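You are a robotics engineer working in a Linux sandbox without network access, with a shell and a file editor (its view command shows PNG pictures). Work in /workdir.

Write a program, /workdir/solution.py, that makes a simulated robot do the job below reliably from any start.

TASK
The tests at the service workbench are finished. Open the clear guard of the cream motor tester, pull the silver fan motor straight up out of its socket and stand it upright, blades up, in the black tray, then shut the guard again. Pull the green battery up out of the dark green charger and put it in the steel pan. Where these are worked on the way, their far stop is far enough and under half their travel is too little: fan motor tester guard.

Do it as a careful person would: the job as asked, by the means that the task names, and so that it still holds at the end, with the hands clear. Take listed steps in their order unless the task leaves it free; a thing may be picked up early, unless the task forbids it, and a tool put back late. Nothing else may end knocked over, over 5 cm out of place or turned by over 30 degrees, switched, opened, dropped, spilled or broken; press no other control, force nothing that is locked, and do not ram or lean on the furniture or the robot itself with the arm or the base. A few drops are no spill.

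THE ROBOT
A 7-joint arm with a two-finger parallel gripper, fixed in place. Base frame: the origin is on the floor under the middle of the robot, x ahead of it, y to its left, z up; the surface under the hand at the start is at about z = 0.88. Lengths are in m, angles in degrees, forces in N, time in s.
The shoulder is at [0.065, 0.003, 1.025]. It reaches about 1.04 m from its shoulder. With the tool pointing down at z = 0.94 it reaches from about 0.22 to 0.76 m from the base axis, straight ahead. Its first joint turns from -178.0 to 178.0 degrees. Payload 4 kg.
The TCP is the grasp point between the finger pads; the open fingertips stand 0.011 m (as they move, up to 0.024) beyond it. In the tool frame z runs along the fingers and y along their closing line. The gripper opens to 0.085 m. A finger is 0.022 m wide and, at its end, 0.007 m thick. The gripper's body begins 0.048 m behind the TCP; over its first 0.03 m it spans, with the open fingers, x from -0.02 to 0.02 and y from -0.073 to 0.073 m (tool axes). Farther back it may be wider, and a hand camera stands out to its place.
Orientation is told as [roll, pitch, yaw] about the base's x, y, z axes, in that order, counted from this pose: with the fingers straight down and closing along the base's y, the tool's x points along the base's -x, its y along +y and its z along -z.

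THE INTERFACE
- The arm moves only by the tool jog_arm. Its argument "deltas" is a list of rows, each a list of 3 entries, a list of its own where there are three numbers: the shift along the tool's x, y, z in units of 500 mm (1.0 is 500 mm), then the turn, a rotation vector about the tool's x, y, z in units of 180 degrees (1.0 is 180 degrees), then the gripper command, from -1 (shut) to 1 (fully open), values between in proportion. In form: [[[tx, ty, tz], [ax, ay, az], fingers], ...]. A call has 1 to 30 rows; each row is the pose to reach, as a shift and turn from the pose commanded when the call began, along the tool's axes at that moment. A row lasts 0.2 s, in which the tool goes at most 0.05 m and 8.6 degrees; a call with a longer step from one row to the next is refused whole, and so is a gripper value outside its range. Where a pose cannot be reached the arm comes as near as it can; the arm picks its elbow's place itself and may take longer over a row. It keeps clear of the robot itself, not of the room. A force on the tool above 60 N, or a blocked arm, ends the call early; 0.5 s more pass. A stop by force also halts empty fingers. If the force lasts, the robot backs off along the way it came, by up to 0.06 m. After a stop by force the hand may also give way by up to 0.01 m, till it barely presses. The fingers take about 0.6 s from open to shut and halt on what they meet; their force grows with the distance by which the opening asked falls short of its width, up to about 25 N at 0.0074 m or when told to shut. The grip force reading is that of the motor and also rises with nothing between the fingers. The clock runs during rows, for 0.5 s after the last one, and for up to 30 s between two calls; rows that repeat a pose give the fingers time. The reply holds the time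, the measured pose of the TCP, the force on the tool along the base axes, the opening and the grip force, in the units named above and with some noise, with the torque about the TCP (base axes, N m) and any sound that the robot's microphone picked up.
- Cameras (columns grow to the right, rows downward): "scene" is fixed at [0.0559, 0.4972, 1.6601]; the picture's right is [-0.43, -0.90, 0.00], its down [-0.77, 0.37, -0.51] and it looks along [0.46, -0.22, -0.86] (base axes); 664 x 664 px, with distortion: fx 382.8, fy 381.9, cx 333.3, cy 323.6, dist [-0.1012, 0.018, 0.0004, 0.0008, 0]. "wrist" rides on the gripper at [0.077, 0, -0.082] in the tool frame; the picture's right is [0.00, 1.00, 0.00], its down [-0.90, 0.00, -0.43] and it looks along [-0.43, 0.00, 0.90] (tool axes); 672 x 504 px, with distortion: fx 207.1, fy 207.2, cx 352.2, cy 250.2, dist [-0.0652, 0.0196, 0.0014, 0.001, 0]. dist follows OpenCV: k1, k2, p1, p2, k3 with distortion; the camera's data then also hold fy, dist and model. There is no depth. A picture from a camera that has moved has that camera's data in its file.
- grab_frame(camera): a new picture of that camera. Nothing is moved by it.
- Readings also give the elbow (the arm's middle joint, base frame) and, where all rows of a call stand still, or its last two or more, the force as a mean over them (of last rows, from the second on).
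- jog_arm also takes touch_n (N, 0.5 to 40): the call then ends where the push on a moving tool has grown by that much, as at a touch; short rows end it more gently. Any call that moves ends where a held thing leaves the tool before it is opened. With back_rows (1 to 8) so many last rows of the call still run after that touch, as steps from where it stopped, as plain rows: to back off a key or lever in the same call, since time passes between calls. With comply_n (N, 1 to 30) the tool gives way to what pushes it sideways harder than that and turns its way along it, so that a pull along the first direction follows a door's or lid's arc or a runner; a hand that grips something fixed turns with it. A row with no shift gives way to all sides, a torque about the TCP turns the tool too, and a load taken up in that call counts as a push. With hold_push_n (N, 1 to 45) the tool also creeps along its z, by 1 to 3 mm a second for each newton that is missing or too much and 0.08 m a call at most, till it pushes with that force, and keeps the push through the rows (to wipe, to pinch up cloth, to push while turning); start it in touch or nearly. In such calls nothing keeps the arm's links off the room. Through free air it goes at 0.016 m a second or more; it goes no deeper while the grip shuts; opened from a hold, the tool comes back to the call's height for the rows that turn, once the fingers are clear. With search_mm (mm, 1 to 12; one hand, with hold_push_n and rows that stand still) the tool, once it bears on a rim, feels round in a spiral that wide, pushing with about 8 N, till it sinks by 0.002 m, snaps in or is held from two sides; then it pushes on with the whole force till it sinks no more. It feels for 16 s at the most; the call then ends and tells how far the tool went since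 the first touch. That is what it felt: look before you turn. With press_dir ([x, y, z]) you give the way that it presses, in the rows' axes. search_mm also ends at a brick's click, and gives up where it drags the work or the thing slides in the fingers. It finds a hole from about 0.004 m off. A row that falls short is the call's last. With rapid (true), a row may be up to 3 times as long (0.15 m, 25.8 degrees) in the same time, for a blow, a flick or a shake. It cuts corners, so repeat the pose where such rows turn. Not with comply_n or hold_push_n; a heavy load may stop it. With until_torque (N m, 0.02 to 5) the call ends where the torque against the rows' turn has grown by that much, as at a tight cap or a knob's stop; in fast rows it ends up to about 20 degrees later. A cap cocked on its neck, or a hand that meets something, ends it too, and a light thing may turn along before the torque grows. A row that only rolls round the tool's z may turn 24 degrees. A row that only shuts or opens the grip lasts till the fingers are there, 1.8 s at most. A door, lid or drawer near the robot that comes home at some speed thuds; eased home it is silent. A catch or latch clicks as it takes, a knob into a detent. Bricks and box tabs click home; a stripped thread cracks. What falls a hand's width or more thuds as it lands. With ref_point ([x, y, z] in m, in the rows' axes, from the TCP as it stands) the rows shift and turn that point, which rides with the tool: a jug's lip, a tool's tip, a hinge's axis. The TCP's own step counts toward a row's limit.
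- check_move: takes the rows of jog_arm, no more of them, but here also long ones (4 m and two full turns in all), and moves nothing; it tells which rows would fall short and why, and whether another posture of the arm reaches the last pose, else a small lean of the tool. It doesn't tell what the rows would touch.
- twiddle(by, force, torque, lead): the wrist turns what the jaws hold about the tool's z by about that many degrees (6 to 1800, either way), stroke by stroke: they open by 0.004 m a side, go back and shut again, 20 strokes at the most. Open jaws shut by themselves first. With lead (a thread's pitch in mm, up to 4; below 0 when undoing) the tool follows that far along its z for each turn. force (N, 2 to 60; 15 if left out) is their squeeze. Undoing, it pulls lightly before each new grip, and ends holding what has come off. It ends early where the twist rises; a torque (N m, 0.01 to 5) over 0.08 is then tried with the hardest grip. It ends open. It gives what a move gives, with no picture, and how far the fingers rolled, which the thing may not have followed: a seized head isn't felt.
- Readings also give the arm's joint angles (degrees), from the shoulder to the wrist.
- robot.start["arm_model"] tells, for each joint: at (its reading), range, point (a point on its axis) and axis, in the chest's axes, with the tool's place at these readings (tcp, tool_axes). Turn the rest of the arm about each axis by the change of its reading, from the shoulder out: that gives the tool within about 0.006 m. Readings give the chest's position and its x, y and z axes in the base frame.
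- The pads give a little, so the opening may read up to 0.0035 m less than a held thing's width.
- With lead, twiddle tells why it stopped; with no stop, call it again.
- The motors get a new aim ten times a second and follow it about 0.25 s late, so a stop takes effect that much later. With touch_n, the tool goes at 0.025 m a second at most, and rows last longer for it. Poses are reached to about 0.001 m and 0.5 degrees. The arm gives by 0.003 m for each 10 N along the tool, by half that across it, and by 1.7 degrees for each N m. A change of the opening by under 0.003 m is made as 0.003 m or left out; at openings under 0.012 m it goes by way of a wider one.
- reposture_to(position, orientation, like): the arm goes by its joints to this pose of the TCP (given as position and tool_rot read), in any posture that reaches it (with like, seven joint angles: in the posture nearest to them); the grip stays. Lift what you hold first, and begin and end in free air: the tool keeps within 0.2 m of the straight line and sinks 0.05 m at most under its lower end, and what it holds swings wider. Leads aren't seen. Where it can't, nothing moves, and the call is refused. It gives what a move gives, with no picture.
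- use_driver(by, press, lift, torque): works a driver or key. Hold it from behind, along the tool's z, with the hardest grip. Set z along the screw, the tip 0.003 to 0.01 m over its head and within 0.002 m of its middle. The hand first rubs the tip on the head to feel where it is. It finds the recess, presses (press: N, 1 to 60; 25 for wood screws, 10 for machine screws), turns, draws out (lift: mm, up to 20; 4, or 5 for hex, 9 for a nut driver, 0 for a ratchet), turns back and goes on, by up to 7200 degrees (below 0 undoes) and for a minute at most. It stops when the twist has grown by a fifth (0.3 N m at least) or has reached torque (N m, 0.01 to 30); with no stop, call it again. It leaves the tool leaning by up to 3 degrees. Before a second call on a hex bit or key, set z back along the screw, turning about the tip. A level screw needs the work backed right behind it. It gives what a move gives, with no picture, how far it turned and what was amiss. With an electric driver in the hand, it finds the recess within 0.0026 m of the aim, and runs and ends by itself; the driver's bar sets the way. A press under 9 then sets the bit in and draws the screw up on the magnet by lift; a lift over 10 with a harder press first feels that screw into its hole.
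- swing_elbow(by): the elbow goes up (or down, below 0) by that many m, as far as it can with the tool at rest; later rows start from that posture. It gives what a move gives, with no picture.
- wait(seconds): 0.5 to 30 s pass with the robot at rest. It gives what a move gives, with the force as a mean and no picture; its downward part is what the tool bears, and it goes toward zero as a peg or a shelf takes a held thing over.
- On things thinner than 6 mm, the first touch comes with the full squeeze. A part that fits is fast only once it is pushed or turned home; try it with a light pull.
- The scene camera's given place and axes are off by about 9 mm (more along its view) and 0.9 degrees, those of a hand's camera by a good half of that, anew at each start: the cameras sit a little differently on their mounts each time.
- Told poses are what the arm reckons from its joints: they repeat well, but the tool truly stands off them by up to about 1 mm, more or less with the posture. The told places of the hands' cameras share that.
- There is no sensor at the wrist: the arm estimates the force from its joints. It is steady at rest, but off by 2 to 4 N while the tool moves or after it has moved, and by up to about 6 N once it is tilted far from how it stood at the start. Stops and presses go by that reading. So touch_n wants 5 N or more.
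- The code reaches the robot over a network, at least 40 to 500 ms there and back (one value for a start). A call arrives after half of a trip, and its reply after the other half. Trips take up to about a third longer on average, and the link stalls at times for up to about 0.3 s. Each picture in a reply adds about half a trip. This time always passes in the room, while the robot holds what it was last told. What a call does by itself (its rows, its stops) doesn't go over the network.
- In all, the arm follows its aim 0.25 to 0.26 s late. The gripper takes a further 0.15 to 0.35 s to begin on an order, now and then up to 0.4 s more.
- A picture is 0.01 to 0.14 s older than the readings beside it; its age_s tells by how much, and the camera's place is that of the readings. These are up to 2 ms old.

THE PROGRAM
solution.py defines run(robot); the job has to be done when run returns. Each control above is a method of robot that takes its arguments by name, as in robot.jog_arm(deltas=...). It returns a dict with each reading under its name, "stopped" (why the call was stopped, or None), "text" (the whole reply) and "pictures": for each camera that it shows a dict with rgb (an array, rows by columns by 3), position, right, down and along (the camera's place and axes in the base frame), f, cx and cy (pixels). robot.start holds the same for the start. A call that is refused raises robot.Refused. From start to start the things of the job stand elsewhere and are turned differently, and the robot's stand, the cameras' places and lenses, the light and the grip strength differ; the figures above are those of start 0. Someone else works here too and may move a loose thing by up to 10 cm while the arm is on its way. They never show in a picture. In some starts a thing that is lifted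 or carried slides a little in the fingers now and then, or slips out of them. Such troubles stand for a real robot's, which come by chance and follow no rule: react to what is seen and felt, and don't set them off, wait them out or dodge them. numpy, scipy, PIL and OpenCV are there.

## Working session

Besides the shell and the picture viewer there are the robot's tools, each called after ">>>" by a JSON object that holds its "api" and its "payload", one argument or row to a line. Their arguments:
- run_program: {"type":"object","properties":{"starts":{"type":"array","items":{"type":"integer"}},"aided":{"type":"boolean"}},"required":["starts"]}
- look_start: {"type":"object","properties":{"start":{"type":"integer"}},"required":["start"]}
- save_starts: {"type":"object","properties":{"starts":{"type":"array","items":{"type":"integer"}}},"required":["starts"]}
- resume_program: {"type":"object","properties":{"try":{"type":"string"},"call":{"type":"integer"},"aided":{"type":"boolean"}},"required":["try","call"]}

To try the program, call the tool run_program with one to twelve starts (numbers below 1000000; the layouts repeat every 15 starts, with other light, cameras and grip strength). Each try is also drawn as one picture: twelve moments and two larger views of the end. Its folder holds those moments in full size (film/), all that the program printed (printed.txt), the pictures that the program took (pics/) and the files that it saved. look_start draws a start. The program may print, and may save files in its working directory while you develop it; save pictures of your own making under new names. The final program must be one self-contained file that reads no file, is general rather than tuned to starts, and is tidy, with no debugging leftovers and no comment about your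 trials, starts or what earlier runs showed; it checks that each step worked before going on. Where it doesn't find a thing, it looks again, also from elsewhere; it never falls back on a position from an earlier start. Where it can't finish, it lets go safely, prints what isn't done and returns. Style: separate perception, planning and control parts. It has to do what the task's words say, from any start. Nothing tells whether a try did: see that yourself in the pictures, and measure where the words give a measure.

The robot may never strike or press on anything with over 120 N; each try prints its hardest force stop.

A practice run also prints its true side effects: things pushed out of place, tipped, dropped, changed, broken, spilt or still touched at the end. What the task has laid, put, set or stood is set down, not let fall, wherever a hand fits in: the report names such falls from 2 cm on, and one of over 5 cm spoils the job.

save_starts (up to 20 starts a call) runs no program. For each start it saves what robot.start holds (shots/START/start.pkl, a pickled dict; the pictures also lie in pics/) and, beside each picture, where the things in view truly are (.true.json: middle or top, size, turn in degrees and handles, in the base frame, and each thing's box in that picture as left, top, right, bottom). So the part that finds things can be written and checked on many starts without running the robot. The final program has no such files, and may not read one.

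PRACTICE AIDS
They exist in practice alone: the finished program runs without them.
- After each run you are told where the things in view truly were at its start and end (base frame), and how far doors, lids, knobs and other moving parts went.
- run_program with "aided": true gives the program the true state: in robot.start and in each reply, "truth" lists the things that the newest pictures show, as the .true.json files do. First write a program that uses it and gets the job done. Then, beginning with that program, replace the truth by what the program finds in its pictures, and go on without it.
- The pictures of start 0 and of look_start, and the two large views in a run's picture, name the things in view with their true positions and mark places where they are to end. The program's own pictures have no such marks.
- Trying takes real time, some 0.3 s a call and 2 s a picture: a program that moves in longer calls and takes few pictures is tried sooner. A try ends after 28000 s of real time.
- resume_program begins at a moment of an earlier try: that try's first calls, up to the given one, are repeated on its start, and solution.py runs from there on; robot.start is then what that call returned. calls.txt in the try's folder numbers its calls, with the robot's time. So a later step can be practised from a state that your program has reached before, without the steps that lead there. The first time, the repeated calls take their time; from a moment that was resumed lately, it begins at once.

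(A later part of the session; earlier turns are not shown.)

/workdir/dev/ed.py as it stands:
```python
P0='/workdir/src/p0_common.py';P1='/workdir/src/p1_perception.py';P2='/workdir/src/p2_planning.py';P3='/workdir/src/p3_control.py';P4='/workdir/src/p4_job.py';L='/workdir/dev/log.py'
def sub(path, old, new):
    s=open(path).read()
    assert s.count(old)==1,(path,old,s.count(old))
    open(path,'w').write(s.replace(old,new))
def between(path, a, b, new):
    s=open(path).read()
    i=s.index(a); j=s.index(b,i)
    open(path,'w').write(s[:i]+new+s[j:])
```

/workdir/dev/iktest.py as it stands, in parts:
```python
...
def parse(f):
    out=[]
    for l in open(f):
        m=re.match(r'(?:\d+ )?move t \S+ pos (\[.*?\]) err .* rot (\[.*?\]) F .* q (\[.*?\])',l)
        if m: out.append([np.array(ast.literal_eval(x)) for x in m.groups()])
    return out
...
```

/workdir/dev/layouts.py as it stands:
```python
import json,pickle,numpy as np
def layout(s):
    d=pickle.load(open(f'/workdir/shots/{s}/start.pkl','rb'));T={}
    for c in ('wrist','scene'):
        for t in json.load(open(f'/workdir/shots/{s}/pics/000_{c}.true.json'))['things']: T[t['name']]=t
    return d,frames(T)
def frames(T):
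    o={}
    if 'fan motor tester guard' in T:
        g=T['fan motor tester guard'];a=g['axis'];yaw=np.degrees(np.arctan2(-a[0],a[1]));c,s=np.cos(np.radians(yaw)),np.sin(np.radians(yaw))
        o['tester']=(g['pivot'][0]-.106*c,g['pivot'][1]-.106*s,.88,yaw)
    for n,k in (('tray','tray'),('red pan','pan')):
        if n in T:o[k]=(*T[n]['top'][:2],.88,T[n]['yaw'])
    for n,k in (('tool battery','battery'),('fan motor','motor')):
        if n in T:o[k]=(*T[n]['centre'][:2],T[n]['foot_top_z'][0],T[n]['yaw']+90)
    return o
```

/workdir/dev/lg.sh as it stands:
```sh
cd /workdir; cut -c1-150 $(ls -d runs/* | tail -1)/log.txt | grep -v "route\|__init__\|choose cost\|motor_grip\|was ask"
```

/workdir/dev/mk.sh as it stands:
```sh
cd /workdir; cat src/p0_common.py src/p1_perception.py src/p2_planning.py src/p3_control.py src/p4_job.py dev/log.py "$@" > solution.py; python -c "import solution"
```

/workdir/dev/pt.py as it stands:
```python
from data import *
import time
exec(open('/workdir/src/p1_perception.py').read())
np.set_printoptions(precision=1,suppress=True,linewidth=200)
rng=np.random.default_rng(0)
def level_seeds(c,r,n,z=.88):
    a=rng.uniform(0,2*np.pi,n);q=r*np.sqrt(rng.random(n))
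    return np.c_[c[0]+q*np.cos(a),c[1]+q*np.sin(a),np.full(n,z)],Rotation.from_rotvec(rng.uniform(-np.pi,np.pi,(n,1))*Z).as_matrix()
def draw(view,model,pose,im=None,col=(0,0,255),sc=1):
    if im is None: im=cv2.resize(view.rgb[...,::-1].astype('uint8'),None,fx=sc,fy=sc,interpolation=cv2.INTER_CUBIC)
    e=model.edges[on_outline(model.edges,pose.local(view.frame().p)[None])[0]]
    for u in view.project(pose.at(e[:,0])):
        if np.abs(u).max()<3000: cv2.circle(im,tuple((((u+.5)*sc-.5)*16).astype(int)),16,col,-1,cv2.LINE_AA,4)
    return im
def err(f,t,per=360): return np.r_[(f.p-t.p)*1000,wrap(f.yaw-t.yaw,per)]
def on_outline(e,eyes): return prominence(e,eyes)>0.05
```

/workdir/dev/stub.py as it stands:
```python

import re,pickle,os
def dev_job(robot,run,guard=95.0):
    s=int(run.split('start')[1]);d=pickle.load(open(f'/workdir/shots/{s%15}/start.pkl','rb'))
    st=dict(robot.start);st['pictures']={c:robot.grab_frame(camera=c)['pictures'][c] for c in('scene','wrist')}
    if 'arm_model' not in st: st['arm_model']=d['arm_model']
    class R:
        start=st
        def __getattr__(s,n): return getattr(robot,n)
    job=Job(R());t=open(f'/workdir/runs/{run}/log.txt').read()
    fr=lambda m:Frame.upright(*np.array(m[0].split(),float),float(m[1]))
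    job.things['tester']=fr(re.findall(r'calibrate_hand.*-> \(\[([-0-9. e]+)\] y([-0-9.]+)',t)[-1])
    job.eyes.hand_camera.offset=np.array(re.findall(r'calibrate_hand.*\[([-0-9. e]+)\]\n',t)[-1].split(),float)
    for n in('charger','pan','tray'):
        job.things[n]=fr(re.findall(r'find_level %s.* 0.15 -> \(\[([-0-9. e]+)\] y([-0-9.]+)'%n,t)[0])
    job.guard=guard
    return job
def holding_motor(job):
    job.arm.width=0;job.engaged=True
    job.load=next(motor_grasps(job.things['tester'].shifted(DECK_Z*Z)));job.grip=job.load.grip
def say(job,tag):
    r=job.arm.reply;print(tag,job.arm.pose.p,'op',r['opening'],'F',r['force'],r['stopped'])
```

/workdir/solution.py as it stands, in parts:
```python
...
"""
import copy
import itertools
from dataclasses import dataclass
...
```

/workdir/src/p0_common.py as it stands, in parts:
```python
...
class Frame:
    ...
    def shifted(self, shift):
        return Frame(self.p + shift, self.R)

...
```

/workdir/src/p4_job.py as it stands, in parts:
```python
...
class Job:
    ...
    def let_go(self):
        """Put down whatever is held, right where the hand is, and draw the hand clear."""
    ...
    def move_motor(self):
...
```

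>>> {"api": "run_program", "payload": {
  "starts": [35,36,37,38,39,40]
}}

```text
start 35: the program ran to its end; ended at 242 s after 115 calls; force stops 0; side effects: none; picture: runs/039_start35/film.png
truly, at the start (base frame, m): fan motor tester guard middle [0.52, 0.46, 1.0], turned to -0.0 degrees (shut 0.0, open 95.0); fan motor middle [0.525, 0.46, 0.959], turned -90.0 degrees; tray top [0.203, 0.432, 0.884], turned 102.0 degrees; tool battery middle [0.65, 0.105, 0.94], turned -90.0 degrees; red pan top [0.336, 0.167, 0.884], turned -23.0 degrees; battery charger power switch middle [0.605, -0.045, 0.921], turned to -7.0 degrees (shut -7.0, open 7.0); drip pan middle [0.336, 0.167, 0.907], turned -23.0 degrees; temperature logger middle [0.265, -0.083, 0.891], turned -87.0 degrees; fan motor tester power switch middle [0.355, 0.36, 0.936], turned to -7.0 degrees (shut -7.0, open 7.0); temperature logger middle [0.265, -0.143, 0.891], turned -87.0 degrees; fan motor blades middle [0.525, 0.46, 0.996], turned to 0.0 degrees (shut 0.0, open 360.0); fan motor tester test key middle [0.355, 0.42, 0.934], slid to -0.0 (shut 0.0, open 0.003); temperature logger middle [0.265, -0.203, 0.891], turned -85.0 degrees
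truly, at the end (base frame, m): fan motor tester guard middle [0.52, 0.46, 1.0], turned to -0.0 degrees (shut 0.0, open 95.0); fan motor middle [0.201, 0.427, 0.913], turned -78.0 degrees; tool battery middle [0.336, 0.168, 0.909], turned -90.0 degrees; red pan top [0.336, 0.167, 0.884], turned -23.0 degrees; fan motor tester power switch middle [0.355, 0.36, 0.936], turned to -7.0 degrees (shut -7.0, open 7.0); fan motor blades middle [0.201, 0.427, 0.95], turned to -26.9 degrees (shut 0.0, open 360.0); fan motor tester test key middle [0.355, 0.42, 0.934], slid to -0.0 (shut 0.0, open 0.003); drip pan middle [0.336, 0.167, 0.907], turned -23.0 degrees; deli tray middle [0.203, 0.432, 0.9], turned 102.0 degrees; temperature logger middle [0.265, -0.083, 0.891], turned -87.0 degrees
truly, parts that move: fan motor tester guard turns from 0 (shut) to 95 (open) degrees: -0 at the start, -0 to 95 on the way, -0 at the end; battery charger power switch turns from -7 (shut) to 7 (open) degrees: -7 at the start, -7 to -7 on the way, -7 at the end; fan motor tester power switch turns from -7 (shut) to 7 (open) degrees: -7 at the start, -7 to -7 on the way, -7 at the end; fan motor blades turns from 0 (shut) to 360 (open) degrees: 0 at the start, -26.9 to 0 on the way, -26.9 at the end; fan motor tester test key slides from 0 (shut) to 3 (open) mm: -0 at the start, -0 to -0 on the way, -0 at the end; flaring tool screw turns from 0 (shut) to 720 (open) degrees: 0 at the start, 0 to 0 on the way, 0 at the end
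The job is done.

start 36: the program ran to its end; ended at 220 s after 118 calls; force stops 0; side effects: none; picture: runs/039_start36/film.png
truly, at the start (base frame, m): fan motor tester guard middle [0.622, -0.113, 1.0], turned to -0.0 degrees (shut 0.0, open 95.0); fan motor middle [0.626, -0.117, 0.959], turned -135.0 degrees; tray top [0.29, -0.137, 0.884], turned -179.0 degrees; tool battery middle [0.463, -0.456, 0.94], turned -135.0 degrees; red pan top [0.153, -0.39, 0.884], turned -72.0 degrees; fan motor tester power switch middle [0.435, -0.067, 0.936], turned to -7.0 degrees (shut -7.0, open 7.0); fan motor tester test key middle [0.477, -0.025, 0.934], slid to -0.0 (shut 0.0, open 0.003); deli tray middle [0.29, -0.137, 0.9], turned -179.0 degrees; fan motor blades middle [0.626, -0.117, 0.996], turned to 0.0 degrees (shut 0.0, open 360.0); flaring tool screw middle [0.689, 0.272, 1.023], turned to 0.0 degrees (shut 0.0, open 720.0)
truly, at the end (base frame, m): fan motor tester guard middle [0.622, -0.113, 1.0], turned to -0.0 degrees (shut 0.0, open 95.0); fan motor middle [0.285, -0.139, 0.913], turned 164.0 degrees; tool battery middle [0.153, -0.391, 0.909], turned -135.0 degrees; red pan top [0.153, -0.39, 0.884], turned -72.0 degrees; temperature logger middle [-0.083, -0.458, 0.891], turned -132.0 degrees; drip pan middle [0.153, -0.39, 0.907], turned -72.0 degrees; logger reader read key middle [-0.021, -0.636, 0.924], slid to -0.0 (shut 0.0, open 0.003); temperature logger middle [-0.126, -0.501, 0.891], turned -132.0 degrees; logger reader print key middle [-0.059, -0.674, 0.924], slid to -0.0 (shut 0.0, open 0.003); temperature logger middle [-0.168, -0.543, 0.891], turned -130.0 degrees; logger reader power switch middle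 [-0.096, -0.71, 0.926], turned to -7.0 degrees (shut -7.0, open 7.0); temperature logger middle [-0.211, -0.585, 0.891], turned -137.0 degrees; battery charger power switch middle [0.325, -0.53, 0.921], turned to -7.0 degrees (shut -7.0, open 7.0); fan motor blades middle [0.285, -0.139, 0.95], turned to -26.1 degrees (shut 0.0, open 360.0); deli tray middle [0.289, -0.137, 0.9], turned -179.0 degrees
truly, parts that move: fan motor tester guard turns from 0 (shut) to 95 (open) degrees: -0 at the start, -0 to 95 on the way, -0 at the end; fan motor tester power switch turns from -7 (shut) to 7 (open) degrees: -7 at the start, -7 to -7 on the way, -7 at the end; fan motor tester test key slides from 0 (shut) to 3 (open) mm: -0 at the start, -0 to -0 on the way, -0 at the end; fan motor blades turns from 0 (shut) to 360 (open) degrees: 0 at the start, -26.1 to 0 on the way, -26.1 at the end; flaring tool screw turns from 0 (shut) to 720 (open) degrees: 0 at the start, 0 to 0 on the way, 0 at the end; battery charger power switch turns from -7 (shut) to 7 (open) degrees: -7 at the start, -7 to -7 on the way, -7 at the end; logger reader read key slides from 0 (shut) to 3 (open) mm: -0 at the start, -0 to -0 on the way, -0 at the end; flaring tool clamp turns from 0 (shut) to 110 (open) degrees: -0 at the start, -0 to -0 on the way, -0 at the end
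The job is done.

start 37: the program ran to its end; ended at 237 s after 111 calls; force stops 0; side effects: none; picture: runs/039_start37/film.png
truly, at the start (base frame, m): fan motor tester guard middle [0.52, 0.41, 1.0], turned to -0.0 degrees (shut 0.0, open 95.0); fan motor middle [0.525, 0.41, 0.959], turned -90.0 degrees; tray top [0.21, 0.376, 0.884], turned -173.0 degrees; tool battery middle [0.65, 0.055, 0.94], turned -90.0 degrees; red pan top [0.317, 0.041, 0.884], turned 32.0 degrees; drip pan middle [0.317, 0.041, 0.907], turned 32.0 degrees; temperature logger middle [0.265, -0.139, 0.891], turned -87.0 degrees; battery charger power switch middle [0.605, -0.095, 0.921], turned to -7.0 degrees (shut -7.0, open 7.0); temperature logger middle [0.265, -0.199, 0.891], turned -87.0 degrees; fan motor tester power switch middle [0.355, 0.31, 0.936], turned to -7.0 degrees (shut -7.0, open 7.0); temperature logger middle [0.265, -0.259, 0.891], turned -85.0 degrees; fan motor tester test key middle [0.355, 0.37, 0.934], slid to -0.0 (shut 0.0, open 0.003); temperature logger middle [0.265, -0.319, 0.891], turned -92.0 degrees; fan motor blades middle [0.525, 0.41, 0.996], turned to 0.0 degrees (shut 0.0, open 360.0)
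truly, at the end (base frame, m): fan motor tester guard middle [0.52, 0.41, 1.0], turned to -0.0 degrees (shut 0.0, open 95.0); fan motor middle [0.204, 0.372, 0.913], turned 27.0 degrees; tray top [0.21, 0.375, 0.884], turned -172.0 degrees; tool battery middle [0.317, 0.04, 0.909], turned 180.0 degrees; red pan top [0.317, 0.041, 0.884], turned 32.0 degrees; drip pan middle [0.317, 0.041, 0.907], turned 32.0 degrees; temperature logger middle [0.265, -0.139, 0.891], turned -87.0 degrees; temperature logger middle [0.265, -0.199, 0.891], turned -87.0 degrees; fan motor tester power switch middle [0.355, 0.31, 0.936], turned to -7.0 degrees (shut -7.0, open 7.0); fan motor blades middle [0.204, 0.372, 0.95], turned to 18.4 degrees (shut 0.0, open 360.0); temperature logger middle [0.265, -0.259, 0.891], turned -85.0 degrees; deli tray middle [0.21, 0.375, 0.9], turned -172.0 degrees; fan motor tester test key middle [0.355, 0.37, 0.934], slid to -0.0 (shut 0.0, open 0.003); temperature logger middle [0.265, -0.319, 0.891], turned -92.0 degrees
truly, parts that move: fan motor tester guard turns from 0 (shut) to 95 (open) degrees: -0 at the start, -0 to 95 on the way, -0 at the end; battery charger power switch turns from -7 (shut) to 7 (open) degrees: -7 at the start, -7 to -7 on the way, -7 at the end; fan motor tester power switch turns from -7 (shut) to 7 (open) degrees: -7 at the start, -7 to -7 on the way, -7 at the end; fan motor tester test key slides from 0 (shut) to 3 (open) mm: -0 at the start, -0 to -0 on the way, -0 at the end; fan motor blades turns from 0 (shut) to 360 (open) degrees: 0 at the start, -4.3 to 18.4 on the way, 18.4 at the end; flaring tool screw turns from 0 (shut) to 720 (open) degrees: 0 at the start, 0 to 0 on the way, 0 at the end; flaring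 tool clamp turns from 0 (shut) to 110 (open) degrees: -0 at the start, -0 to -0 on the way, -0 at the end; flaring tool wing nut turns from 0 (shut) to 180 (open) degrees: 0 at the start, 0 to 0 on the way, 0 at the end
The job is done.

start 38: the program ran to its end; ended at 216 s after 112 calls; force stops 0; side effects: none; picture: runs/039_start38/film.png
truly, at the start (base frame, m): fan motor tester guard middle [0.52, 0.46, 1.0], turned to -0.0 degrees (shut 0.0, open 95.0); fan motor middle [0.525, 0.46, 0.959], turned -90.0 degrees; tray top [0.225, 0.467, 0.884], turned -169.0 degrees; tool battery middle [0.65, 0.105, 0.94], turned -90.0 degrees; red pan top [0.25, 0.132, 0.884], turned 80.0 degrees; battery charger power switch middle [0.605, -0.045, 0.921], turned to -7.0 degrees (shut -7.0, open 7.0); logger reader read key middle [0.435, -0.365, 0.924], slid to -0.0 (shut 0.0, open 0.003); temperature logger middle [0.265, -0.132, 0.891], turned -87.0 degrees; temperature logger middle [0.265, -0.192, 0.891], turned -85.0 degrees; temperature logger middle [0.265, -0.072, 0.891], turned -87.0 degrees; temperature logger middle [0.265, -0.252, 0.891], turned -92.0 degrees; logger reader print key middle [0.435, -0.418, 0.924], slid to -0.0 (shut 0.0, open 0.003); logger reader power switch middle [0.435, -0.47, 0.926], turned to -7.0 degrees (shut -7.0, open 7.0); drip pan middle [0.25, 0.132, 0.907], turned 80.0 degrees
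truly, at the end (base frame, m): fan motor tester guard middle [0.52, 0.46, 1.0], turned to -0.0 degrees (shut 0.0, open 95.0); fan motor middle [0.232, 0.473, 0.913], turned 17.0 degrees; tray top [0.225, 0.467, 0.884], turned -169.0 degrees; tool battery middle [0.252, 0.134, 0.909], turned 179.0 degrees; red pan top [0.25, 0.132, 0.884], turned 80.0 degrees; drip pan middle [0.25, 0.132, 0.907], turned 80.0 degrees; temperature logger middle [0.265, -0.072, 0.891], turned -87.0 degrees; fan motor tester power switch middle [0.355, 0.36, 0.936], turned to -7.0 degrees (shut -7.0, open 7.0); temperature logger middle [0.265, -0.132, 0.891], turned -87.0 degrees; fan motor blades middle [0.232, 0.473, 0.95], turned to -23.3 degrees (shut 0.0, open 360.0); fan motor tester test key middle [0.355, 0.42, 0.934], slid to -0.0 (shut 0.0, open 0.003); deli tray middle [0.225, 0.467, 0.9], turned -169.0 degrees; temperature logger middle [0.265, -0.192, 0.891], turned -85.0 degrees; temperature logger middle [0.265, -0.252, 0.891], turned -92.0 degrees
truly, parts that move: fan motor tester guard turns from 0 (shut) to 95 (open) degrees: -0 at the start, -0 to 95 on the way, -0 at the end; battery charger power switch turns from -7 (shut) to 7 (open) degrees: -7 at the start, -7 to -7 on the way, -7 at the end; logger reader read key slides from 0 (shut) to 3 (open) mm: -0 at the start, -0 to -0 on the way, -0 at the end; logger reader print key slides from 0 (shut) to 3 (open) mm: -0 at the start, -0 to -0 on the way, -0 at the end; logger reader power switch turns from -7 (shut) to 7 (open) degrees: -7 at the start, -7 to -7 on the way, -7 at the end; fan motor tester power switch turns from -7 (shut) to 7 (open) degrees: -7 at the start, -7 to -7 on the way, -7 at the end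; fan motor blades turns from 0 (shut) to 360 (open) degrees: 0 at the start, -23.3 to 0.2 on the way, -23.3 at the end; fan motor tester test key slides from 0 (shut) to 3 (open) mm: -0 at the start, -0 to -0 on the way, -0 at the end
The job is done.

start 39: the program ran to its end; ended at 221 s after 117 calls; force stops 0; side effects: none; picture: runs/039_start39/film.png
truly, at the start (base frame, m): fan motor tester guard middle [0.46, -0.47, 1.0], turned to -0.0 degrees (shut 0.0, open 95.0); fan motor middle [0.46, -0.475, 0.959], turned -180.0 degrees; tray top [0.55, -0.185, 0.884], turned -7.0 degrees; tool battery middle [0.105, -0.6, 0.94], turned -180.0 degrees; red pan top [0.168, -0.193, 0.884], turned -143.0 degrees; deli tray middle [0.55, -0.185, 0.9], turned -7.0 degrees; fan motor tester test key middle [0.42, -0.305, 0.934], slid to -0.0 (shut 0.0, open 0.003); flaring tool screw middle [0.78, -0.245, 1.023], turned to 0.0 degrees (shut 0.0, open 720.0); fan motor tester power switch middle [0.36, -0.305, 0.936], turned to -7.0 degrees (shut -7.0, open 7.0)
truly, at the end (base frame, m): fan motor tester guard middle [0.46, -0.47, 1.0], turned to -0.0 degrees (shut 0.0, open 95.0); fan motor middle [0.543, -0.183, 0.913], turned 169.0 degrees; tool battery middle [0.168, -0.194, 0.909], turned 89.0 degrees; red pan top [0.168, -0.193, 0.884], turned -143.0 degrees; temperature logger middle [-0.069, -0.215, 0.891], turned -177.0 degrees; drip pan middle [0.168, -0.193, 0.907], turned -143.0 degrees; temperature logger middle [-0.129, -0.215, 0.891], turned -177.0 degrees; temperature logger middle [-0.189, -0.215, 0.891], turned -175.0 degrees; temperature logger middle [-0.249, -0.215, 0.891], turned 178.0 degrees; fan motor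 tester power switch middle [0.36, -0.305, 0.936], turned to -7.0 degrees (shut -7.0, open 7.0); battery charger power switch middle [-0.045, -0.555, 0.921], turned to -7.0 degrees (shut -7.0, open 7.0); fan motor tester test key middle [0.42, -0.305, 0.934], slid to -0.0 (shut 0.0, open 0.003)
truly, parts that move: fan motor tester guard turns from 0 (shut) to 95 (open) degrees: -0 at the start, -0 to 95 on the way, -0 at the end; fan motor tester test key slides from 0 (shut) to 3 (open) mm: -0 at the start, -0 to -0 on the way, -0 at the end; flaring tool screw turns from 0 (shut) to 720 (open) degrees: 0 at the start, 0 to 0 on the way, 0 at the end; fan motor tester power switch turns from -7 (shut) to 7 (open) degrees: -7 at the start, -7 to -7 on the way, -7 at the end; fan motor blades turns from 0 (shut) to 360 (open) degrees: 0 at the start, -26.3 to 0 on the way, -26.3 at the end; battery charger power switch turns from -7 (shut) to 7 (open) degrees: -7 at the start, -7 to -7 on the way, -7 at the end; flaring tool clamp turns from 0 (shut) to 110 (open) degrees: -0 at the start, -0 to -0 on the way, -0 at the end; flaring tool wing nut turns from 0 (shut) to 180 (open) degrees: 0 at the start, 0 to 0 on the way, 0 at the end
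The job is done.

start 40: the program ran to its end; ended at 225 s after 114 calls; force stops 0; side effects: none; picture: runs/039_start40/film.png
truly, at the start (base frame, m): fan motor tester guard middle [0.52, 0.46, 1.0], turned to -0.0 degrees (shut 0.0, open 95.0); fan motor middle [0.525, 0.46, 0.959], turned -90.0 degrees; tray top [0.223, 0.401, 0.884], turned -98.0 degrees; tool battery middle [0.65, 0.105, 0.94], turned -90.0 degrees; red pan top [0.394, -0.117, 0.884], turned 175.0 degrees; drip pan middle [0.394, -0.117, 0.907], turned 175.0 degrees; battery charger power switch middle [0.605, -0.045, 0.921], turned to -7.0 degrees (shut -7.0, open 7.0); temperature logger middle [0.265, -0.253, 0.891], turned -87.0 degrees; fan motor tester power switch middle [0.355, 0.36, 0.936], turned to -7.0 degrees (shut -7.0, open 7.0); temperature logger middle [0.265, -0.313, 0.891], turned -87.0 degrees; fan motor tester test key middle [0.355, 0.42, 0.934], slid to -0.0 (shut 0.0, open 0.003); logger reader read key middle [0.435, -0.365, 0.924], slid to -0.0 (shut 0.0, open 0.003)
truly, at the end (base frame, m): fan motor tester guard middle [0.52, 0.46, 1.0], turned to -0.0 degrees (shut 0.0, open 95.0); fan motor middle [0.227, 0.406, 0.913], turned -88.0 degrees; tray top [0.223, 0.401, 0.884], turned -98.0 degrees; tool battery middle [0.394, -0.117, 0.909], turned -90.0 degrees; red pan top [0.394, -0.117, 0.884], turned 175.0 degrees; battery charger power switch middle [0.605, -0.045, 0.921], turned to -7.0 degrees (shut -7.0, open 7.0); drip pan middle [0.394, -0.117, 0.907], turned 175.0 degrees; temperature logger middle [0.265, -0.253, 0.891], turned -87.0 degrees; logger reader read key middle [0.435, -0.365, 0.924], slid to -0.0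 (shut 0.0, open 0.003); fan motor tester power switch middle [0.355, 0.36, 0.936], turned to -7.0 degrees (shut -7.0, open 7.0); temperature logger middle [0.265, -0.313, 0.891], turned -87.0 degrees; logger reader print key middle [0.435, -0.418, 0.924], slid to -0.0 (shut 0.0, open 0.003); fan motor tester test key middle [0.355, 0.42, 0.934], slid to -0.0 (shut 0.0, open 0.003)
truly, parts that move: fan motor tester guard turns from 0 (shut) to 95 (open) degrees: -0 at the start, -0 to 95 on the way, -0 at the end; battery charger power switch turns from -7 (shut) to 7 (open) degrees: -7 at the start, -7 to -7 on the way, -7 at the end; fan motor tester power switch turns from -7 (shut) to 7 (open) degrees: -7 at the start, -7 to -7 on the way, -7 at the end; fan motor tester test key slides from 0 (shut) to 3 (open) mm: -0 at the start, -0 to -0 on the way, -0 at the end; logger reader read key slides from 0 (shut) to 3 (open) mm: -0 at the start, -0 to -0 on the way, -0 at the end; fan motor blades turns from 0 (shut) to 360 (open) degrees: 0 at the start, -1.3 to 21.9 on the way, 21.9 at the end; flaring tool screw turns from 0 (shut) to 720 (open) degrees: 0 at the start, 0 to 0 on the way, 0 at the end; logger reader print key slides from 0 (shut) to 3 (open) mm: -0 at the start, -0 to -0 on the way, -0 at the end
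The job is done.
```

```bash
cd /workdir && python - <<'E'
import re,glob,collections
d=collections.defaultdict(list)
for f in sorted(glob.glob('runs/039_*/log.txt')+glob.glob('runs/036_*/log.txt')):
    for l in open(f):
        m=re.match(r't\d+ (find_\w+ \w+ \[\d\]|guard_angle|motor_grip).* q(-?[0-9.]+)',l)
        if m: d[m[1]+(' 0.13' if ' 0.13 ' in l else ' 0.8' if ' 0.8 ' in l else '')].append(float(m[2]))
for k,v in d.items(): print(k,len(v),sorted(v)[:6],max(v))
E
cat dev/x5.py | head -30; grep -n "" runs/039_start38/calls.txt | sed -n 38,62p | cut -c1-110; grep "take motor\|carry" runs/039_start38/log.txt | cut -c1-140
```

```text
find_level tester [1] 0.8 13 [0.57, 0.58, 0.6, 0.64, 0.69, 0.7] 0.85
find_level tester [1] 13 [0.63, 0.67, 0.67, 0.71, 0.78, 0.78] 0.86
find_level charger [1] 0.8 13 [0.46, 0.5, 0.51, 0.51, 0.53, 0.54] 0.67
find_level charger [1] 26 [0.55, 0.58, 0.61, 0.61, 0.63, 0.63] 0.66
find_level pan [1] 0.8 13 [0.5, 0.56, 0.59, 0.63, 0.65, 0.69] 0.78
find_level pan [1] 26 [0.69, 0.7, 0.71, 0.71, 0.71, 0.71] 0.81
find_level tray [1] 0.8 13 [0.56, 0.57, 0.6, 0.6, 0.61, 0.71] 0.84
find_level tray [1] 27 [0.66, 0.69, 0.7, 0.7, 0.71, 0.72] 0.88
guard_angle 52 [0.7, 0.83, 0.83, 0.83, 0.84, 0.84] 0.96
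find_near motor [2] 21 [0.64, 0.65, 0.67, 0.71, 0.72, 0.72] 0.75
motor_grip 30 [0.56, 0.58, 0.6, 0.63, 0.63, 0.64] 0.73
find_level tray [2] 13 [0.4, 0.4, 0.43, 0.48, 0.49, 0.5] 0.67
find_level battery [1] 13 [0.9, 0.92, 0.93, 0.93, 0.93, 0.94] 0.96
find_near battery [1] 13 [0.79, 0.82, 0.84, 0.85, 0.86, 0.87] 0.92
find_level pan [1] 0.13 13 [0.54, 0.57, 0.58, 0.61, 0.62, 0.65] 0.73
find_loose battery [2] 13 [0.71, 0.71, 0.75, 0.75, 0.75, 0.77] 0.86
find_level pan [2] 13 [0.54, 0.58, 0.59, 0.6, 0.6, 0.62] 0.68
find_loose motor [3] 1 [0.69] 0.69
find_loose motor [5] 1 [0.71] 0.71
find_near motor [1] 6 [0.71, 0.71, 0.71, 0.73, 0.73, 0.74] 0.74

def run(robot):
    from_holding(dev_job(robot,'022_start19'),dropper((0,0,.01)))
38:38 73.4 s reposture_to
39:39 76.2 s reposture_to
40:40 79.1 s reposture_to
41:41 81.9 s reposture_to
42:42 82.8 s jog_arm
43:43 84.4 s jog_arm
44:44 85.8 s wait
45:45 85.9 s grab_frame
46:46 88.0 s jog_arm
47:47 91.1 s jog_arm
48:48 92.8 s jog_arm
49:49 95.1 s jog_arm
50:50 96.3 s wait
51:51 96.5 s grab_frame
52:52 102.1 s jog_arm
53:53 103.2 s wait
54:54 103.6 s grab_frame
55:55 106.0 s jog_arm
56:56 109.9 s jog_arm
57:57 111.2 s jog_arm
58:58 114.8 s jog_arm
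59:59 116.1 s jog_arm
60:60 117.3 s wait
61:61 117.5 s grab_frame
62:62 119.4 s jog_arm
t95 take motor ([0.527 0.459 0.93 ] y-0.2 t0.0) generator function -> None op 0.0739 tcp [0.501 0.459 1.002]
t102 carry function -> ([0.227 0.471 0.884] y109.2 t0.0) op 0.0739 tcp [0.235 0.447 1.002]
t191 carry function -> ([0.253 0.132 0.884] y-90.4 t0.0) op 0.0480 tcp [0.252 0.133 1.009]
t192 carry_to_pan ([0.    0.    0.025] y180.0 t0.0) -> ([0.253 0.132 0.884] y-90.4 t0.0) op 0.0480 tcp [0.252 0.133 1.009]
```

```bash
cd /workdir/dev && for s in 35 36 37 38 39 40; do grep "find_near motor \[1\]" ../runs/039_start$s/log.txt | grep -o "pic[0-9]*"; done | tr '\n' ' '; python w.py 3 0.6 039_start35:14 039_start36:14 039_start37:14 039_start38:14 039_start39:14 039_start40:14; cat ns.py u.py
```

```text
pic10 pic10 pic10 pic10 pic10 pic10 import sys,glob,pickle,re,json,os,time;sys.path.insert(0,'/workdir/dev')
from layouts import *
for _f in('p0_common','p1_perception','p2_planning','p3_control','p4_job'): exec(open(f'/workdir/src/{_f}.py').read())
def on_outline(e,eyes): return prominence(e,eyes)>0.1
for _f,_a in(('data','def shots'),('u','RUNS='),('w','def pics')):
    _s=open(f'/workdir/dev/{_f}.py').read();exec(_s[_s.index(_a):].split("if __name__")[0])
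np.set_printoptions(precision=3,suppress=True,linewidth=200)
_q=quality;ST={}
def quality(m,v,p):
    ST.update(q=_q(m,v,p),m=m,p=p,v=v);return ST['q']
def last(size=.1,n=260,k=0):
    MODELS['_']=ST['m'];return crop(ST['v'][k],[('_',ST['p'])],ST['p'].at(ST['m'].middle),size,n)
def tool_of(run,n):
    d=pic(pics(run)[n]);c=Frame(np.array(d['position']),Rotation.from_matrix(np.array([d['right'],d['down'],d['along']]).T).as_matrix())
    return c@CAM.inverse()
_d=next(shots('015_start6/*motor_up'));CAM=Frame(_d['p'],_d['R']).inverse()@View(_d['pic'],Camera(0,0)).told
def lean(g): return 180-g.tilt
from pt import *
RUNS=['015_start0','013_start1','017_start2','013_start3','017_start4','017_start5','013_start6','017_start7','017_start8','017_start9']
C=pickle.load(open('/workdir/dev/cams.pk','rb'));C={k.split('start')[1]:v for k,v in C.items()}
def eyes(run,cal=True):
    e=Eyes(None)
    if cal:e.hand_camera.offset=C[run.split('start')[1]].copy()
    return e
def views(e,run,*tags,row=280):
    D=[d for t in tags for d in list(shots(f'{run}/*{t}'))[:1]];return D,[View(d['pic'],e.hand_camera,row) if d['kind']=='wrist' else View(d['pic'],e.scene_camera) for d in D]
def tilt(f): return np.degrees(np.arccos(np.clip(f.R[2,2],-1,1)))
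def crop(v,models,c,size=.11,n=330):
    u=v.project(c);r=v.lens[0,0]*size/np.linalg.norm(v.told.p-c);k=2*r/n
    im=cv2.warpAffine(v.rgb[...,::-1].astype('uint8'),np.array([[k,0,u[0]-r],[0,k,u[1]-r]]),(n,n),flags=cv2.INTER_CUBIC|cv2.WARP_INVERSE_MAP)
    for m,f in models:
        m=MODELS[m];e=m.edges[on_outline(m.edges,f.local(v.frame().p)[None])[0]]
        for w in v.project(f.at(e[:,0])):
            if np.abs(w).max()<3000: cv2.circle(im,tuple(((w-u+r)/k*16).astype(int)),18,(0,0,255),-1,cv2.LINE_AA,4)
    return im
def sheet(ims,n=4):
    ims=list(ims)
    while len(ims)%n: ims.append(ims[0]*0)
    cv2.imwrite('/workdir/dev/v.png',np.vstack([np.hstack(ims[i:i+n]) for i in range(0,len(ims),n)]))
```

View /workdir/dev/v.png

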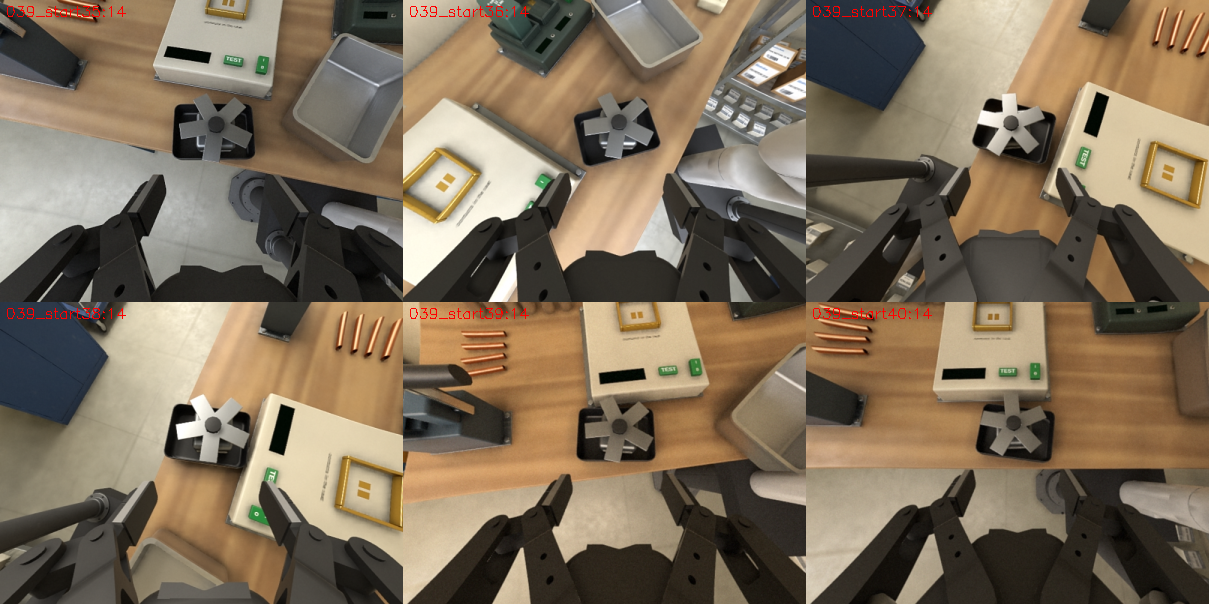

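```bash
cd /workdir/dev && python w.py 3 0.6 039_start35:11 039_start36:11 039_start37:11 039_start38:11 039_start39:11 039_start40:11
```

```text
(no output)
```

View /workdir/dev/v.png

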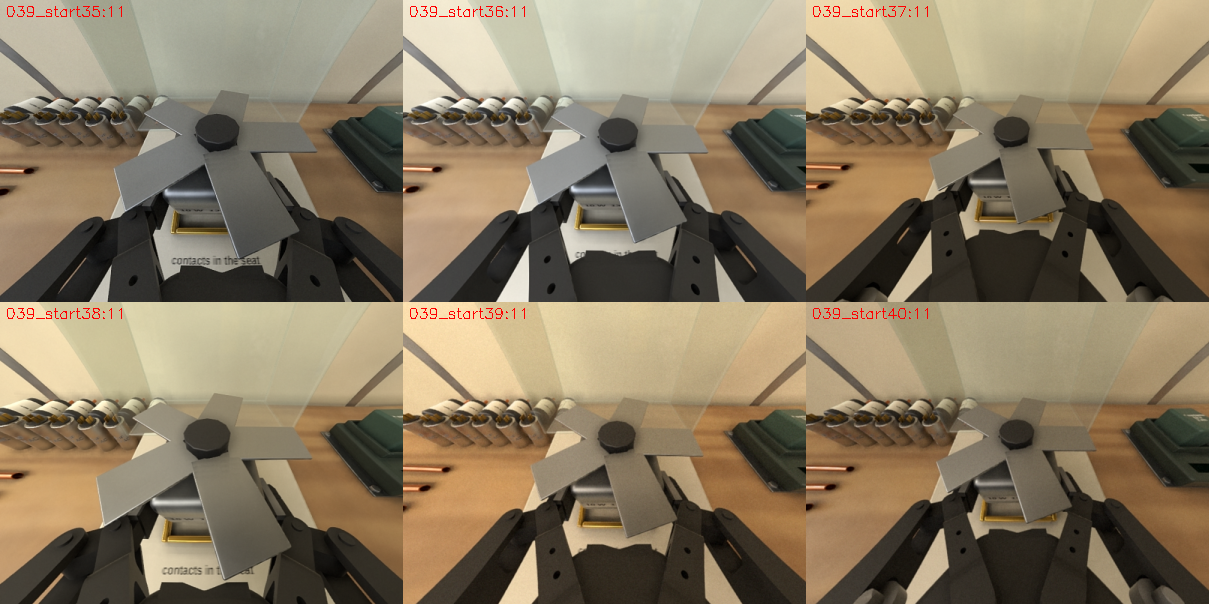

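```bash
cd /workdir && cat dev/x4b.py; cat > dev/x7.py <<'E'

def run(robot):
    job=dev_job(robot,'039_start39')
    holding_motor(job)
    job.things['tray']=job.things['tray'].shifted(np.array(SHIFT))
    take,locate=job.take,job.locate
    def skip_take(*a): job.take=take
    def skip_locate(*a): job.locate=locate
    job.take,job.locate=skip_take,skip_locate
    try: job.move_motor();print('motor done')
    except Unfinished as e: print('FAILED',e);job.let_go()
SHIFT=[0.07,0.0,0]
E
grep "take motor" runs/039_start39/log.txt | cut -c1-40; sed -n 44,58p runs/039_start39/calls.txt | tr '\n' ';'; sh dev/mk.sh dev/stub.py dev/x7.py
```

```text
def dropper(shift,turn=0):
    def f(job):
        arm=job.arm
        arm.follow([arm.pose.shifted(.05*Z)]);p=arm.pose
        p=Frame(p.p+np.array([shift[0],shift[1],0]),rot(Z,turn)@p.R);arm.follow([p]);arm.follow([p.shifted((shift[2]-.05)*Z)])
        arm.set_fingers(FULL_OPENING);arm.set_fingers(0);job.check_load()
    return f
t96 take motor ([ 0.461 -0.475  0.93 ] y
44 85.9 s jog_arm;45 86.9 s wait;46 87.0 s grab_frame;47 88.9 s jog_arm;48 91.8 s jog_arm;49 93.7 s jog_arm;50 95.8 s jog_arm;51 96.8 s wait;52 96.9 s grab_frame;53 101.4 s jog_arm;54 102.4 s wait;55 102.4 s grab_frame;56 104.7 s jog_arm;57 108.2 s jog_arm;58 109.3 s jog_arm;
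```

>>> {"api": "resume_program", "payload": {
  "try": "039_start39",
  "call": 50
}}

```text
start 39: the program ran to its end; ended at 248 s after 91 calls; force stops 0; side effects: none; picture: runs/040_start39/film.png
truly, at the start (base frame, m): fan motor tester guard middle [0.46, -0.47, 1.0], turned to -0.0 degrees (shut 0.0, open 95.0); fan motor middle [0.46, -0.475, 0.959], turned -180.0 degrees; tray top [0.55, -0.185, 0.884], turned -7.0 degrees; tool battery middle [0.105, -0.6, 0.94], turned -180.0 degrees; red pan top [0.168, -0.193, 0.884], turned -143.0 degrees; deli tray middle [0.55, -0.185, 0.9], turned -7.0 degrees; fan motor tester test key middle [0.42, -0.305, 0.934], slid to -0.0 (shut 0.0, open 0.003); flaring tool screw middle [0.78, -0.245, 1.023], turned to 0.0 degrees (shut 0.0, open 720.0); fan motor tester power switch middle [0.36, -0.305, 0.936], turned to -7.0 degrees (shut -7.0, open 7.0)
truly, at the end (base frame, m): fan motor tester guard middle [0.46, -0.61, 1.089], turned to 95.0 degrees (shut 0.0, open 95.0); fan motor middle [0.558, -0.177, 0.913], turned 174.0 degrees; tool battery middle [0.105, -0.6, 0.94], turned -180.0 degrees; red pan top [0.168, -0.193, 0.884], turned -143.0 degrees; fan motor blades middle [0.558, -0.177, 0.95], turned to -4.0 degrees (shut 0.0, open 360.0); deli tray middle [0.55, -0.184, 0.9], turned -8.0 degrees; flaring tool screw middle [0.78, -0.245, 1.023], turned to 0.0 degrees (shut 0.0, open 720.0); fan motor tester test key middle [0.42, -0.305, 0.934], slid to -0.0 (shut 0.0, open 0.003); fan motor tester power switch middle [0.36, -0.305, 0.936], turned to -7.0 degrees (shut -7.0, open 7.0); flaring tool clamp middle [0.9, -0.224, 0.992], turned to -0.0 degrees (shut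 0.0, open 110.0); flaring tool wing nut middle [0.948, -0.212, 1.024], turned to 0.0 degrees (shut 0.0, open 180.0); drip pan middle [0.168, -0.193, 0.907], turned -143.0 degrees
truly, parts that move: fan motor tester guard turns from 0 (shut) to 95 (open) degrees: -0 at the start, -0 to 95 on the way, 95 at the end; fan motor tester test key slides from 0 (shut) to 3 (open) mm: -0 at the start, -0 to -0 on the way, -0 at the end; flaring tool screw turns from 0 (shut) to 720 (open) degrees: 0 at the start, 0 to 0 on the way, 0 at the end; fan motor tester power switch turns from -7 (shut) to 7 (open) degrees: -7 at the start, -7 to -7 on the way, -7 at the end; fan motor blades turns from 0 (shut) to 360 (open) degrees: 0 at the start, -31.5 to 0 on the way, -4 at the end; battery charger power switch turns from -7 (shut) to 7 (open) degrees: -7 at the start, -7 to -7 on the way, -7 at the end; flaring tool clamp turns from 0 (shut) to 110 (open) degrees: -0 at the start, -0 to -0 on the way, -0 at the end; flaring tool wing nut turns from 0 (shut) to 180 (open) degrees: 0 at the start, 0 to 0 on the way, 0 at the end
Looking again, because the motor had to be put down for a new grip.
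motor done
```

```bash
cd /workdir && sh dev/lg.sh | head -40
```

```text
t98 measure_swing -> -1.4210854715202004e-14 op 0.0741 tcp [ 0.462 -0.449  1.002]
t103 carry function -> ([ 0.62  -0.189  0.884] y-97.0 t0.0) op 0.0741 tcp [ 0.623 -0.163  1.001]
t104 measure_swing -> -1.4210854715202004e-14 op 0.0741 tcp [ 0.623 -0.164  1.001]
t109 lower ([ 0.622 -0.168  0.923] y-97.0 t123.0) -> None [ 0.622 -0.169  0.957]
t111 set_down [1] 0.015 -> False op 0.0741 tcp [ 0.624 -0.164  1.016]
t112 measure_swing -> -1.4210854715202004e-14 op 0.0741 tcp [ 0.624 -0.164  1.017]
t114 carry function -> ([ 0.62  -0.189  0.884] y-97.0 t0.0) op 0.0741 tcp [ 0.622 -0.164  1.016]
t115 measure_swing -> -1.4210854715202004e-14 op 0.0741 tcp [ 0.623 -0.164  1.016]
t120 lower ([ 0.622 -0.168  0.923] y-97.0 t123.0) -> None [ 0.623 -0.168  0.956]
t123 set_down [1] 0.015 -> False op 0.0741 tcp [ 0.623 -0.166  1.016]
t124 measure_swing -> -1.4210854715202004e-14 op 0.0741 tcp [ 0.623 -0.166  1.016]
t128 carry function -> ([ 0.495 -0.377  0.93 ] y-89.6 t0.0) op 0.0741 tcp [ 0.494 -0.351  1.016]
t129 measure_swing -> -1.4210854715202004e-14 op 0.0741 tcp [ 0.494 -0.351  1.016]
t134 lower ([ 0.495 -0.356  0.969] y-89.6 t123.0) -> None [ 0.495 -0.355  0.969]
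t136 set_down [1] 0.015 -> True op 0.0848 tcp [ 0.494 -0.356  0.968]
t144 let_go -> None op 0.0853 tcp [ 0.495 -0.277  1.099]
t169 find_loose motor [3] [ 0.495 -0.355  0.93 ] 0.15 -> ([ 0.489 -0.376  0.93 ] y86.8 t0.6) q0.72 pic11
t194 find_loose motor [6] [ 0.489 -0.376  0.967] 0.02 -> ([ 0.489 -0.376  0.93 ] y87.8 t0.4) q0.72 pic14
t194 seek motor [ 0.495 -0.355  0.969] -> [2] op 0.0853 tcp [ 0.537 -0.377  1.136]
t194 find_level tray [6] [ 0.62  -0.185  0.88 ] 0.11 -> ([ 0.547 -0.189  0.88 ] y-6.4 t0.0) q0.56 raw([ 0.547 -0.189  0.88 ] y-6.4 t0.0) pic14
t194 motor_stands ([ 0.489 -0.376  0.93 ] y87.8 t0.4) [6] -> False op 0.0853 tcp [ 0.537 -0.377  1.136]
t205 find_level tray [1] [ 0.62  -0.185  0.88 ] 0.15 -> ([ 0.551 -0.185  0.88 ] y173.0 t0.0) q0.81 pic15
t209 find_level tray [1] [ 0.551 -0.185  0.88 ] 0.15 -> ([ 0.55  -0.185  0.88 ] y-7.2 t0.0) q0.79 pic16
t217 find_near motor [1] ([ 0.489 -0.376  0.93 ] y87.8 t0.4) 0.01 -> ([ 0.488 -0.376  0.931] y90.5 t1.3) q0.71 pic17
t226 take motor ([ 0.489 -0.376  0.93 ] y87.8 t0.4) generator function -> None op 0.0741 tcp [ 0.49  -0.35   1.002]
t227 measure_swing -> -1.4210854715202004e-14 op 0.0741 tcp [ 0.49  -0.35   1.002]
t231 carry function -> ([ 0.55  -0.189  0.884] y-97.2 t0.0) op 0.0741 tcp [ 0.552 -0.162  1.001]
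t232 measure_swing -> -1.4210854715202004e-14 op 0.0741 tcp [ 0.552 -0.163  1.001]
t238 lower ([ 0.553 -0.168  0.923] y-97.2 t123.0) -> None [ 0.553 -0.168  0.928]
t240 set_down [1] 0.015 -> True op 0.0848 tcp [ 0.553 -0.168  0.927]
t248 find_near motor [2] ([ 0.55  -0.189  0.884] y-97.2 t0.0) 0.03 -> ([ 0.557 -0.177  0.884] y-96.8 t0.9) q0.75 pic21
t248 find_level tray [2] [ 0.55  -0.185  0.88 ] 0.11 -> ([ 0.55  -0.186  0.88 ] y-7.6 t0.0) q0.52 raw([ 0.55  -0.186  0.88 ] y-7.6 t0.0) pic21
t248 motor_stands ([ 0.557 -0.177  0.884] y-96.8 t0.9) [2] -> True op 0.0853 tcp [ 0.562 -0.091  1.055]
```

```bash
cd /workdir && sed -i 's/^SHIFT=.*/SHIFT=[-0.03,0.005,0]/' dev/x7.py && sh dev/mk.sh dev/stub.py dev/x7.py
```

```text
(no output)
```

>>> {"api": "resume_program", "payload": {
  "try": "039_start39",
  "call": 50
}}

```text
start 39: the program ran to its end; ended at 119 s after 18 calls; force stops 0; side effects: none; picture: runs/041_start39/film.png
truly, at the start (base frame, m): fan motor tester guard middle [0.46, -0.47, 1.0], turned to -0.0 degrees (shut 0.0, open 95.0); fan motor middle [0.46, -0.475, 0.959], turned -180.0 degrees; tray top [0.55, -0.185, 0.884], turned -7.0 degrees; tool battery middle [0.105, -0.6, 0.94], turned -180.0 degrees; red pan top [0.168, -0.193, 0.884], turned -143.0 degrees; deli tray middle [0.55, -0.185, 0.9], turned -7.0 degrees; fan motor tester test key middle [0.42, -0.305, 0.934], slid to -0.0 (shut 0.0, open 0.003); flaring tool screw middle [0.78, -0.245, 1.023], turned to 0.0 degrees (shut 0.0, open 720.0); fan motor tester power switch middle [0.36, -0.305, 0.936], turned to -7.0 degrees (shut -7.0, open 7.0)
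truly, at the end (base frame, m): fan motor tester guard middle [0.46, -0.61, 1.089], turned to 95.0 degrees (shut 0.0, open 95.0); fan motor middle [0.514, -0.162, 0.913], turned -175.0 degrees; tool battery middle [0.105, -0.6, 0.94], turned -180.0 degrees; red pan top [0.168, -0.193, 0.884], turned -143.0 degrees; fan motor blades middle [0.514, -0.162, 0.95], turned to -42.9 degrees (shut 0.0, open 360.0); deli tray middle [0.55, -0.175, 0.9], turned 3.0 degrees; fan motor tester test key middle [0.42, -0.305, 0.934], slid to -0.0 (shut 0.0, open 0.003); flaring tool screw middle [0.78, -0.245, 1.023], turned to 0.0 degrees (shut 0.0, open 720.0); fan motor tester power switch middle [0.36, -0.305, 0.936], turned to -7.0 degrees (shut -7.0, open 7.0); flaring tool clamp middle [0.9, -0.224, 0.992], turned to -0.0 degrees (shut 0.0, open 110.0); drip pan middle [0.168, -0.193, 0.907], turned -143.0 degrees; flaring tool wing nut middle [0.948, -0.212, 1.024], turned to 0.0 degrees (shut 0.0, open 180.0)
truly, parts that move: fan motor tester guard turns from 0 (shut) to 95 (open) degrees: -0 at the start, -0 to 95 on the way, 95 at the end; fan motor tester test key slides from 0 (shut) to 3 (open) mm: -0 at the start, -0 to -0 on the way, -0 at the end; flaring tool screw turns from 0 (shut) to 720 (open) degrees: 0 at the start, 0 to 0 on the way, 0 at the end; fan motor tester power switch turns from -7 (shut) to 7 (open) degrees: -7 at the start, -7 to -7 on the way, -7 at the end; fan motor blades turns from 0 (shut) to 360 (open) degrees: -2.3 at the start, -42.9 to -2.3 on the way, -42.9 at the end; flaring tool clamp turns from 0 (shut) to 110 (open) degrees: -0 at the start, -0 to -0 on the way, -0 at the end; flaring tool wing nut turns from 0 (shut) to 180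 (open) degrees: 0 at the start, 0 to 0 on the way, 0 at the end
motor done
```

```bash
cd /workdir && sh dev/lg.sh | grep -v measure_swing | head -24
```

```text
t102 carry function -> ([ 0.52  -0.184  0.884] y-97.0 t0.0) op 0.0741 tcp [ 0.524 -0.159  1.001]
t110 lower ([ 0.522 -0.163  0.923] y-97.0 t123.0) -> None [ 0.522 -0.163  0.928]
t111 set_down [1] 0.015 -> True op 0.0853 tcp [ 0.522 -0.163  0.928]
t119 find_near motor [2] ([ 0.52  -0.184  0.884] y-97.0 t0.0) 0.03 -> ([ 0.513 -0.163  0.884] y14.0 t1.1) q0.74 pic4
t119 find_level tray [2] [ 0.52 -0.18  0.88] 0.11 -> ([ 0.548 -0.173  0.88 ] y-176.9 t0.0) q0.63 pic4
t119 motor_stands ([ 0.513 -0.163  0.884] y14.0 t1.1) [2] -> True op 0.0853 tcp [ 0.532 -0.086  1.054]
```

```bash
cd /workdir/dev && python - <<'E'
from ed import *
sub(P0,"import copy\n","import contextlib\nimport copy\n")
sub(P4,'''            job.let_go()
            return
    print''','''            with contextlib.suppress(Unfinished):
                job.let_go()
            return
    print''')
E
cd /workdir && cat > dev/final.sh <<'E'
cd /workdir; python - <<'P'
parts=[open(f'src/{n}.py').read().strip('\n') for n in('p0_common','p1_perception','p2_planning','p3_control','p4_job')]
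open('solution.py','w').write('\n\n\n'.join(parts)+'\n')
P
python -c "import solution"
E
sh dev/final.sh; python -m pyflakes solution.py 2>&1 | head; python -m pycodestyle --max-line-length=120 solution.py 2>&1 | head; awk 'length>120{print FILENAME":"NR}' solution.py; python - <<'E'
import ast,re,collections
s=open('/workdir/solution.py').read();t=ast.parse(s)
names=set()
for n in ast.walk(t):
    if isinstance(n,(ast.FunctionDef,ast.ClassDef)): names.add(n.name)
    if isinstance(n,ast.Name) and isinstance(n.ctx,ast.Store): names.add(n.id)
    if isinstance(n,ast.Attribute) and isinstance(n.ctx,ast.Store): names.add(n.attr)
print('once:',[n for n in names if len(re.findall(r'\b'+n+r'\b',s))<2])
for f in ast.walk(t):
    if isinstance(f,ast.FunctionDef):
        used={n.id for n in ast.walk(f) if isinstance(n,ast.Name) and isinstance(n.ctx,ast.Load)}
        st={n.id for n in ast.walk(f) if isinstance(n,ast.Name) and isinstance(n.ctx,ast.Store)}|{a.arg for a in f.args.args}
        u=st-used-{'_','self'}
        if u: print(f.name,u)
import solution
print([c for c in solution.COLOURS if s.count('"%s"'%c)<2])
E
grep -n -i "open(\|truth\|start [0-9]\|trial\|debug\|print(" solution.py; grep -n "#" solution.py | grep -v "====\|# ----" | cut -c1-140; wc -l solution.py
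```

```text
python3.13: No module named pyflakes
python3.13: No module named pycodestyle
once: ['__matmul__', '__add__', 'run']
[]
1267:            print(f"Looking again, because {trouble}.")
1589:            print(f"Stopped, because {trouble}. Not done: {'; '.join(name for name, _ in steps[index:])}.")
1593:    print("The job is done.")
17:# Geometry and the dimensions of the things
25:# The tester's frame lies on the bench under the socket, with x from its front to its back.
138:# Perception
141:# Warmth, greenness and lightness, as log ratios to the bench's wood: usual values and spreads.
158:# Which of x, y, z and the turns about them are unknown.
170:    edges: np.ndarray    # rows of a point, a direction and the normals of the two faces there
171:    patches: np.ndarray  # rows of a point, a normal and the index of a colour
459:        extent = np.maximum(shown.sum(axis=1), 1)  # poses that show more of the model count for more
689:# Planning
701:# Balls (x, y, z, radius) in the tool frame that cover the hand, its cameras and its fingers.
921:# Between steps the arm stays above whatever else stands on the bench.
962:    approach: list  # tool poses in that frame, from clear above down to the grip
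966:    turn: float = 0.0  # about the vertical, once it is lifted
1030:# The fingers pass under the blades and the palm stops short of them; the higher ways clear the tray's rim.
1121:# Control
1207:# The job
1212:MOST_SWING = 15.0  # a motor that has swung farther in the fingers does not fit into the tray
1214:# The point of each thing that the hand camera is aimed at, and from how far.
1225:        self.engaged = False   # the hand is down among the things
1226:        self.load = None       # the grasp in which a thing is held
1227:        self.grip = None       # the tool's pose in the frame of that thing, as last measured
1228:        self.last_held = None  # where the thing in work was last known to be
1593 solution.py
```

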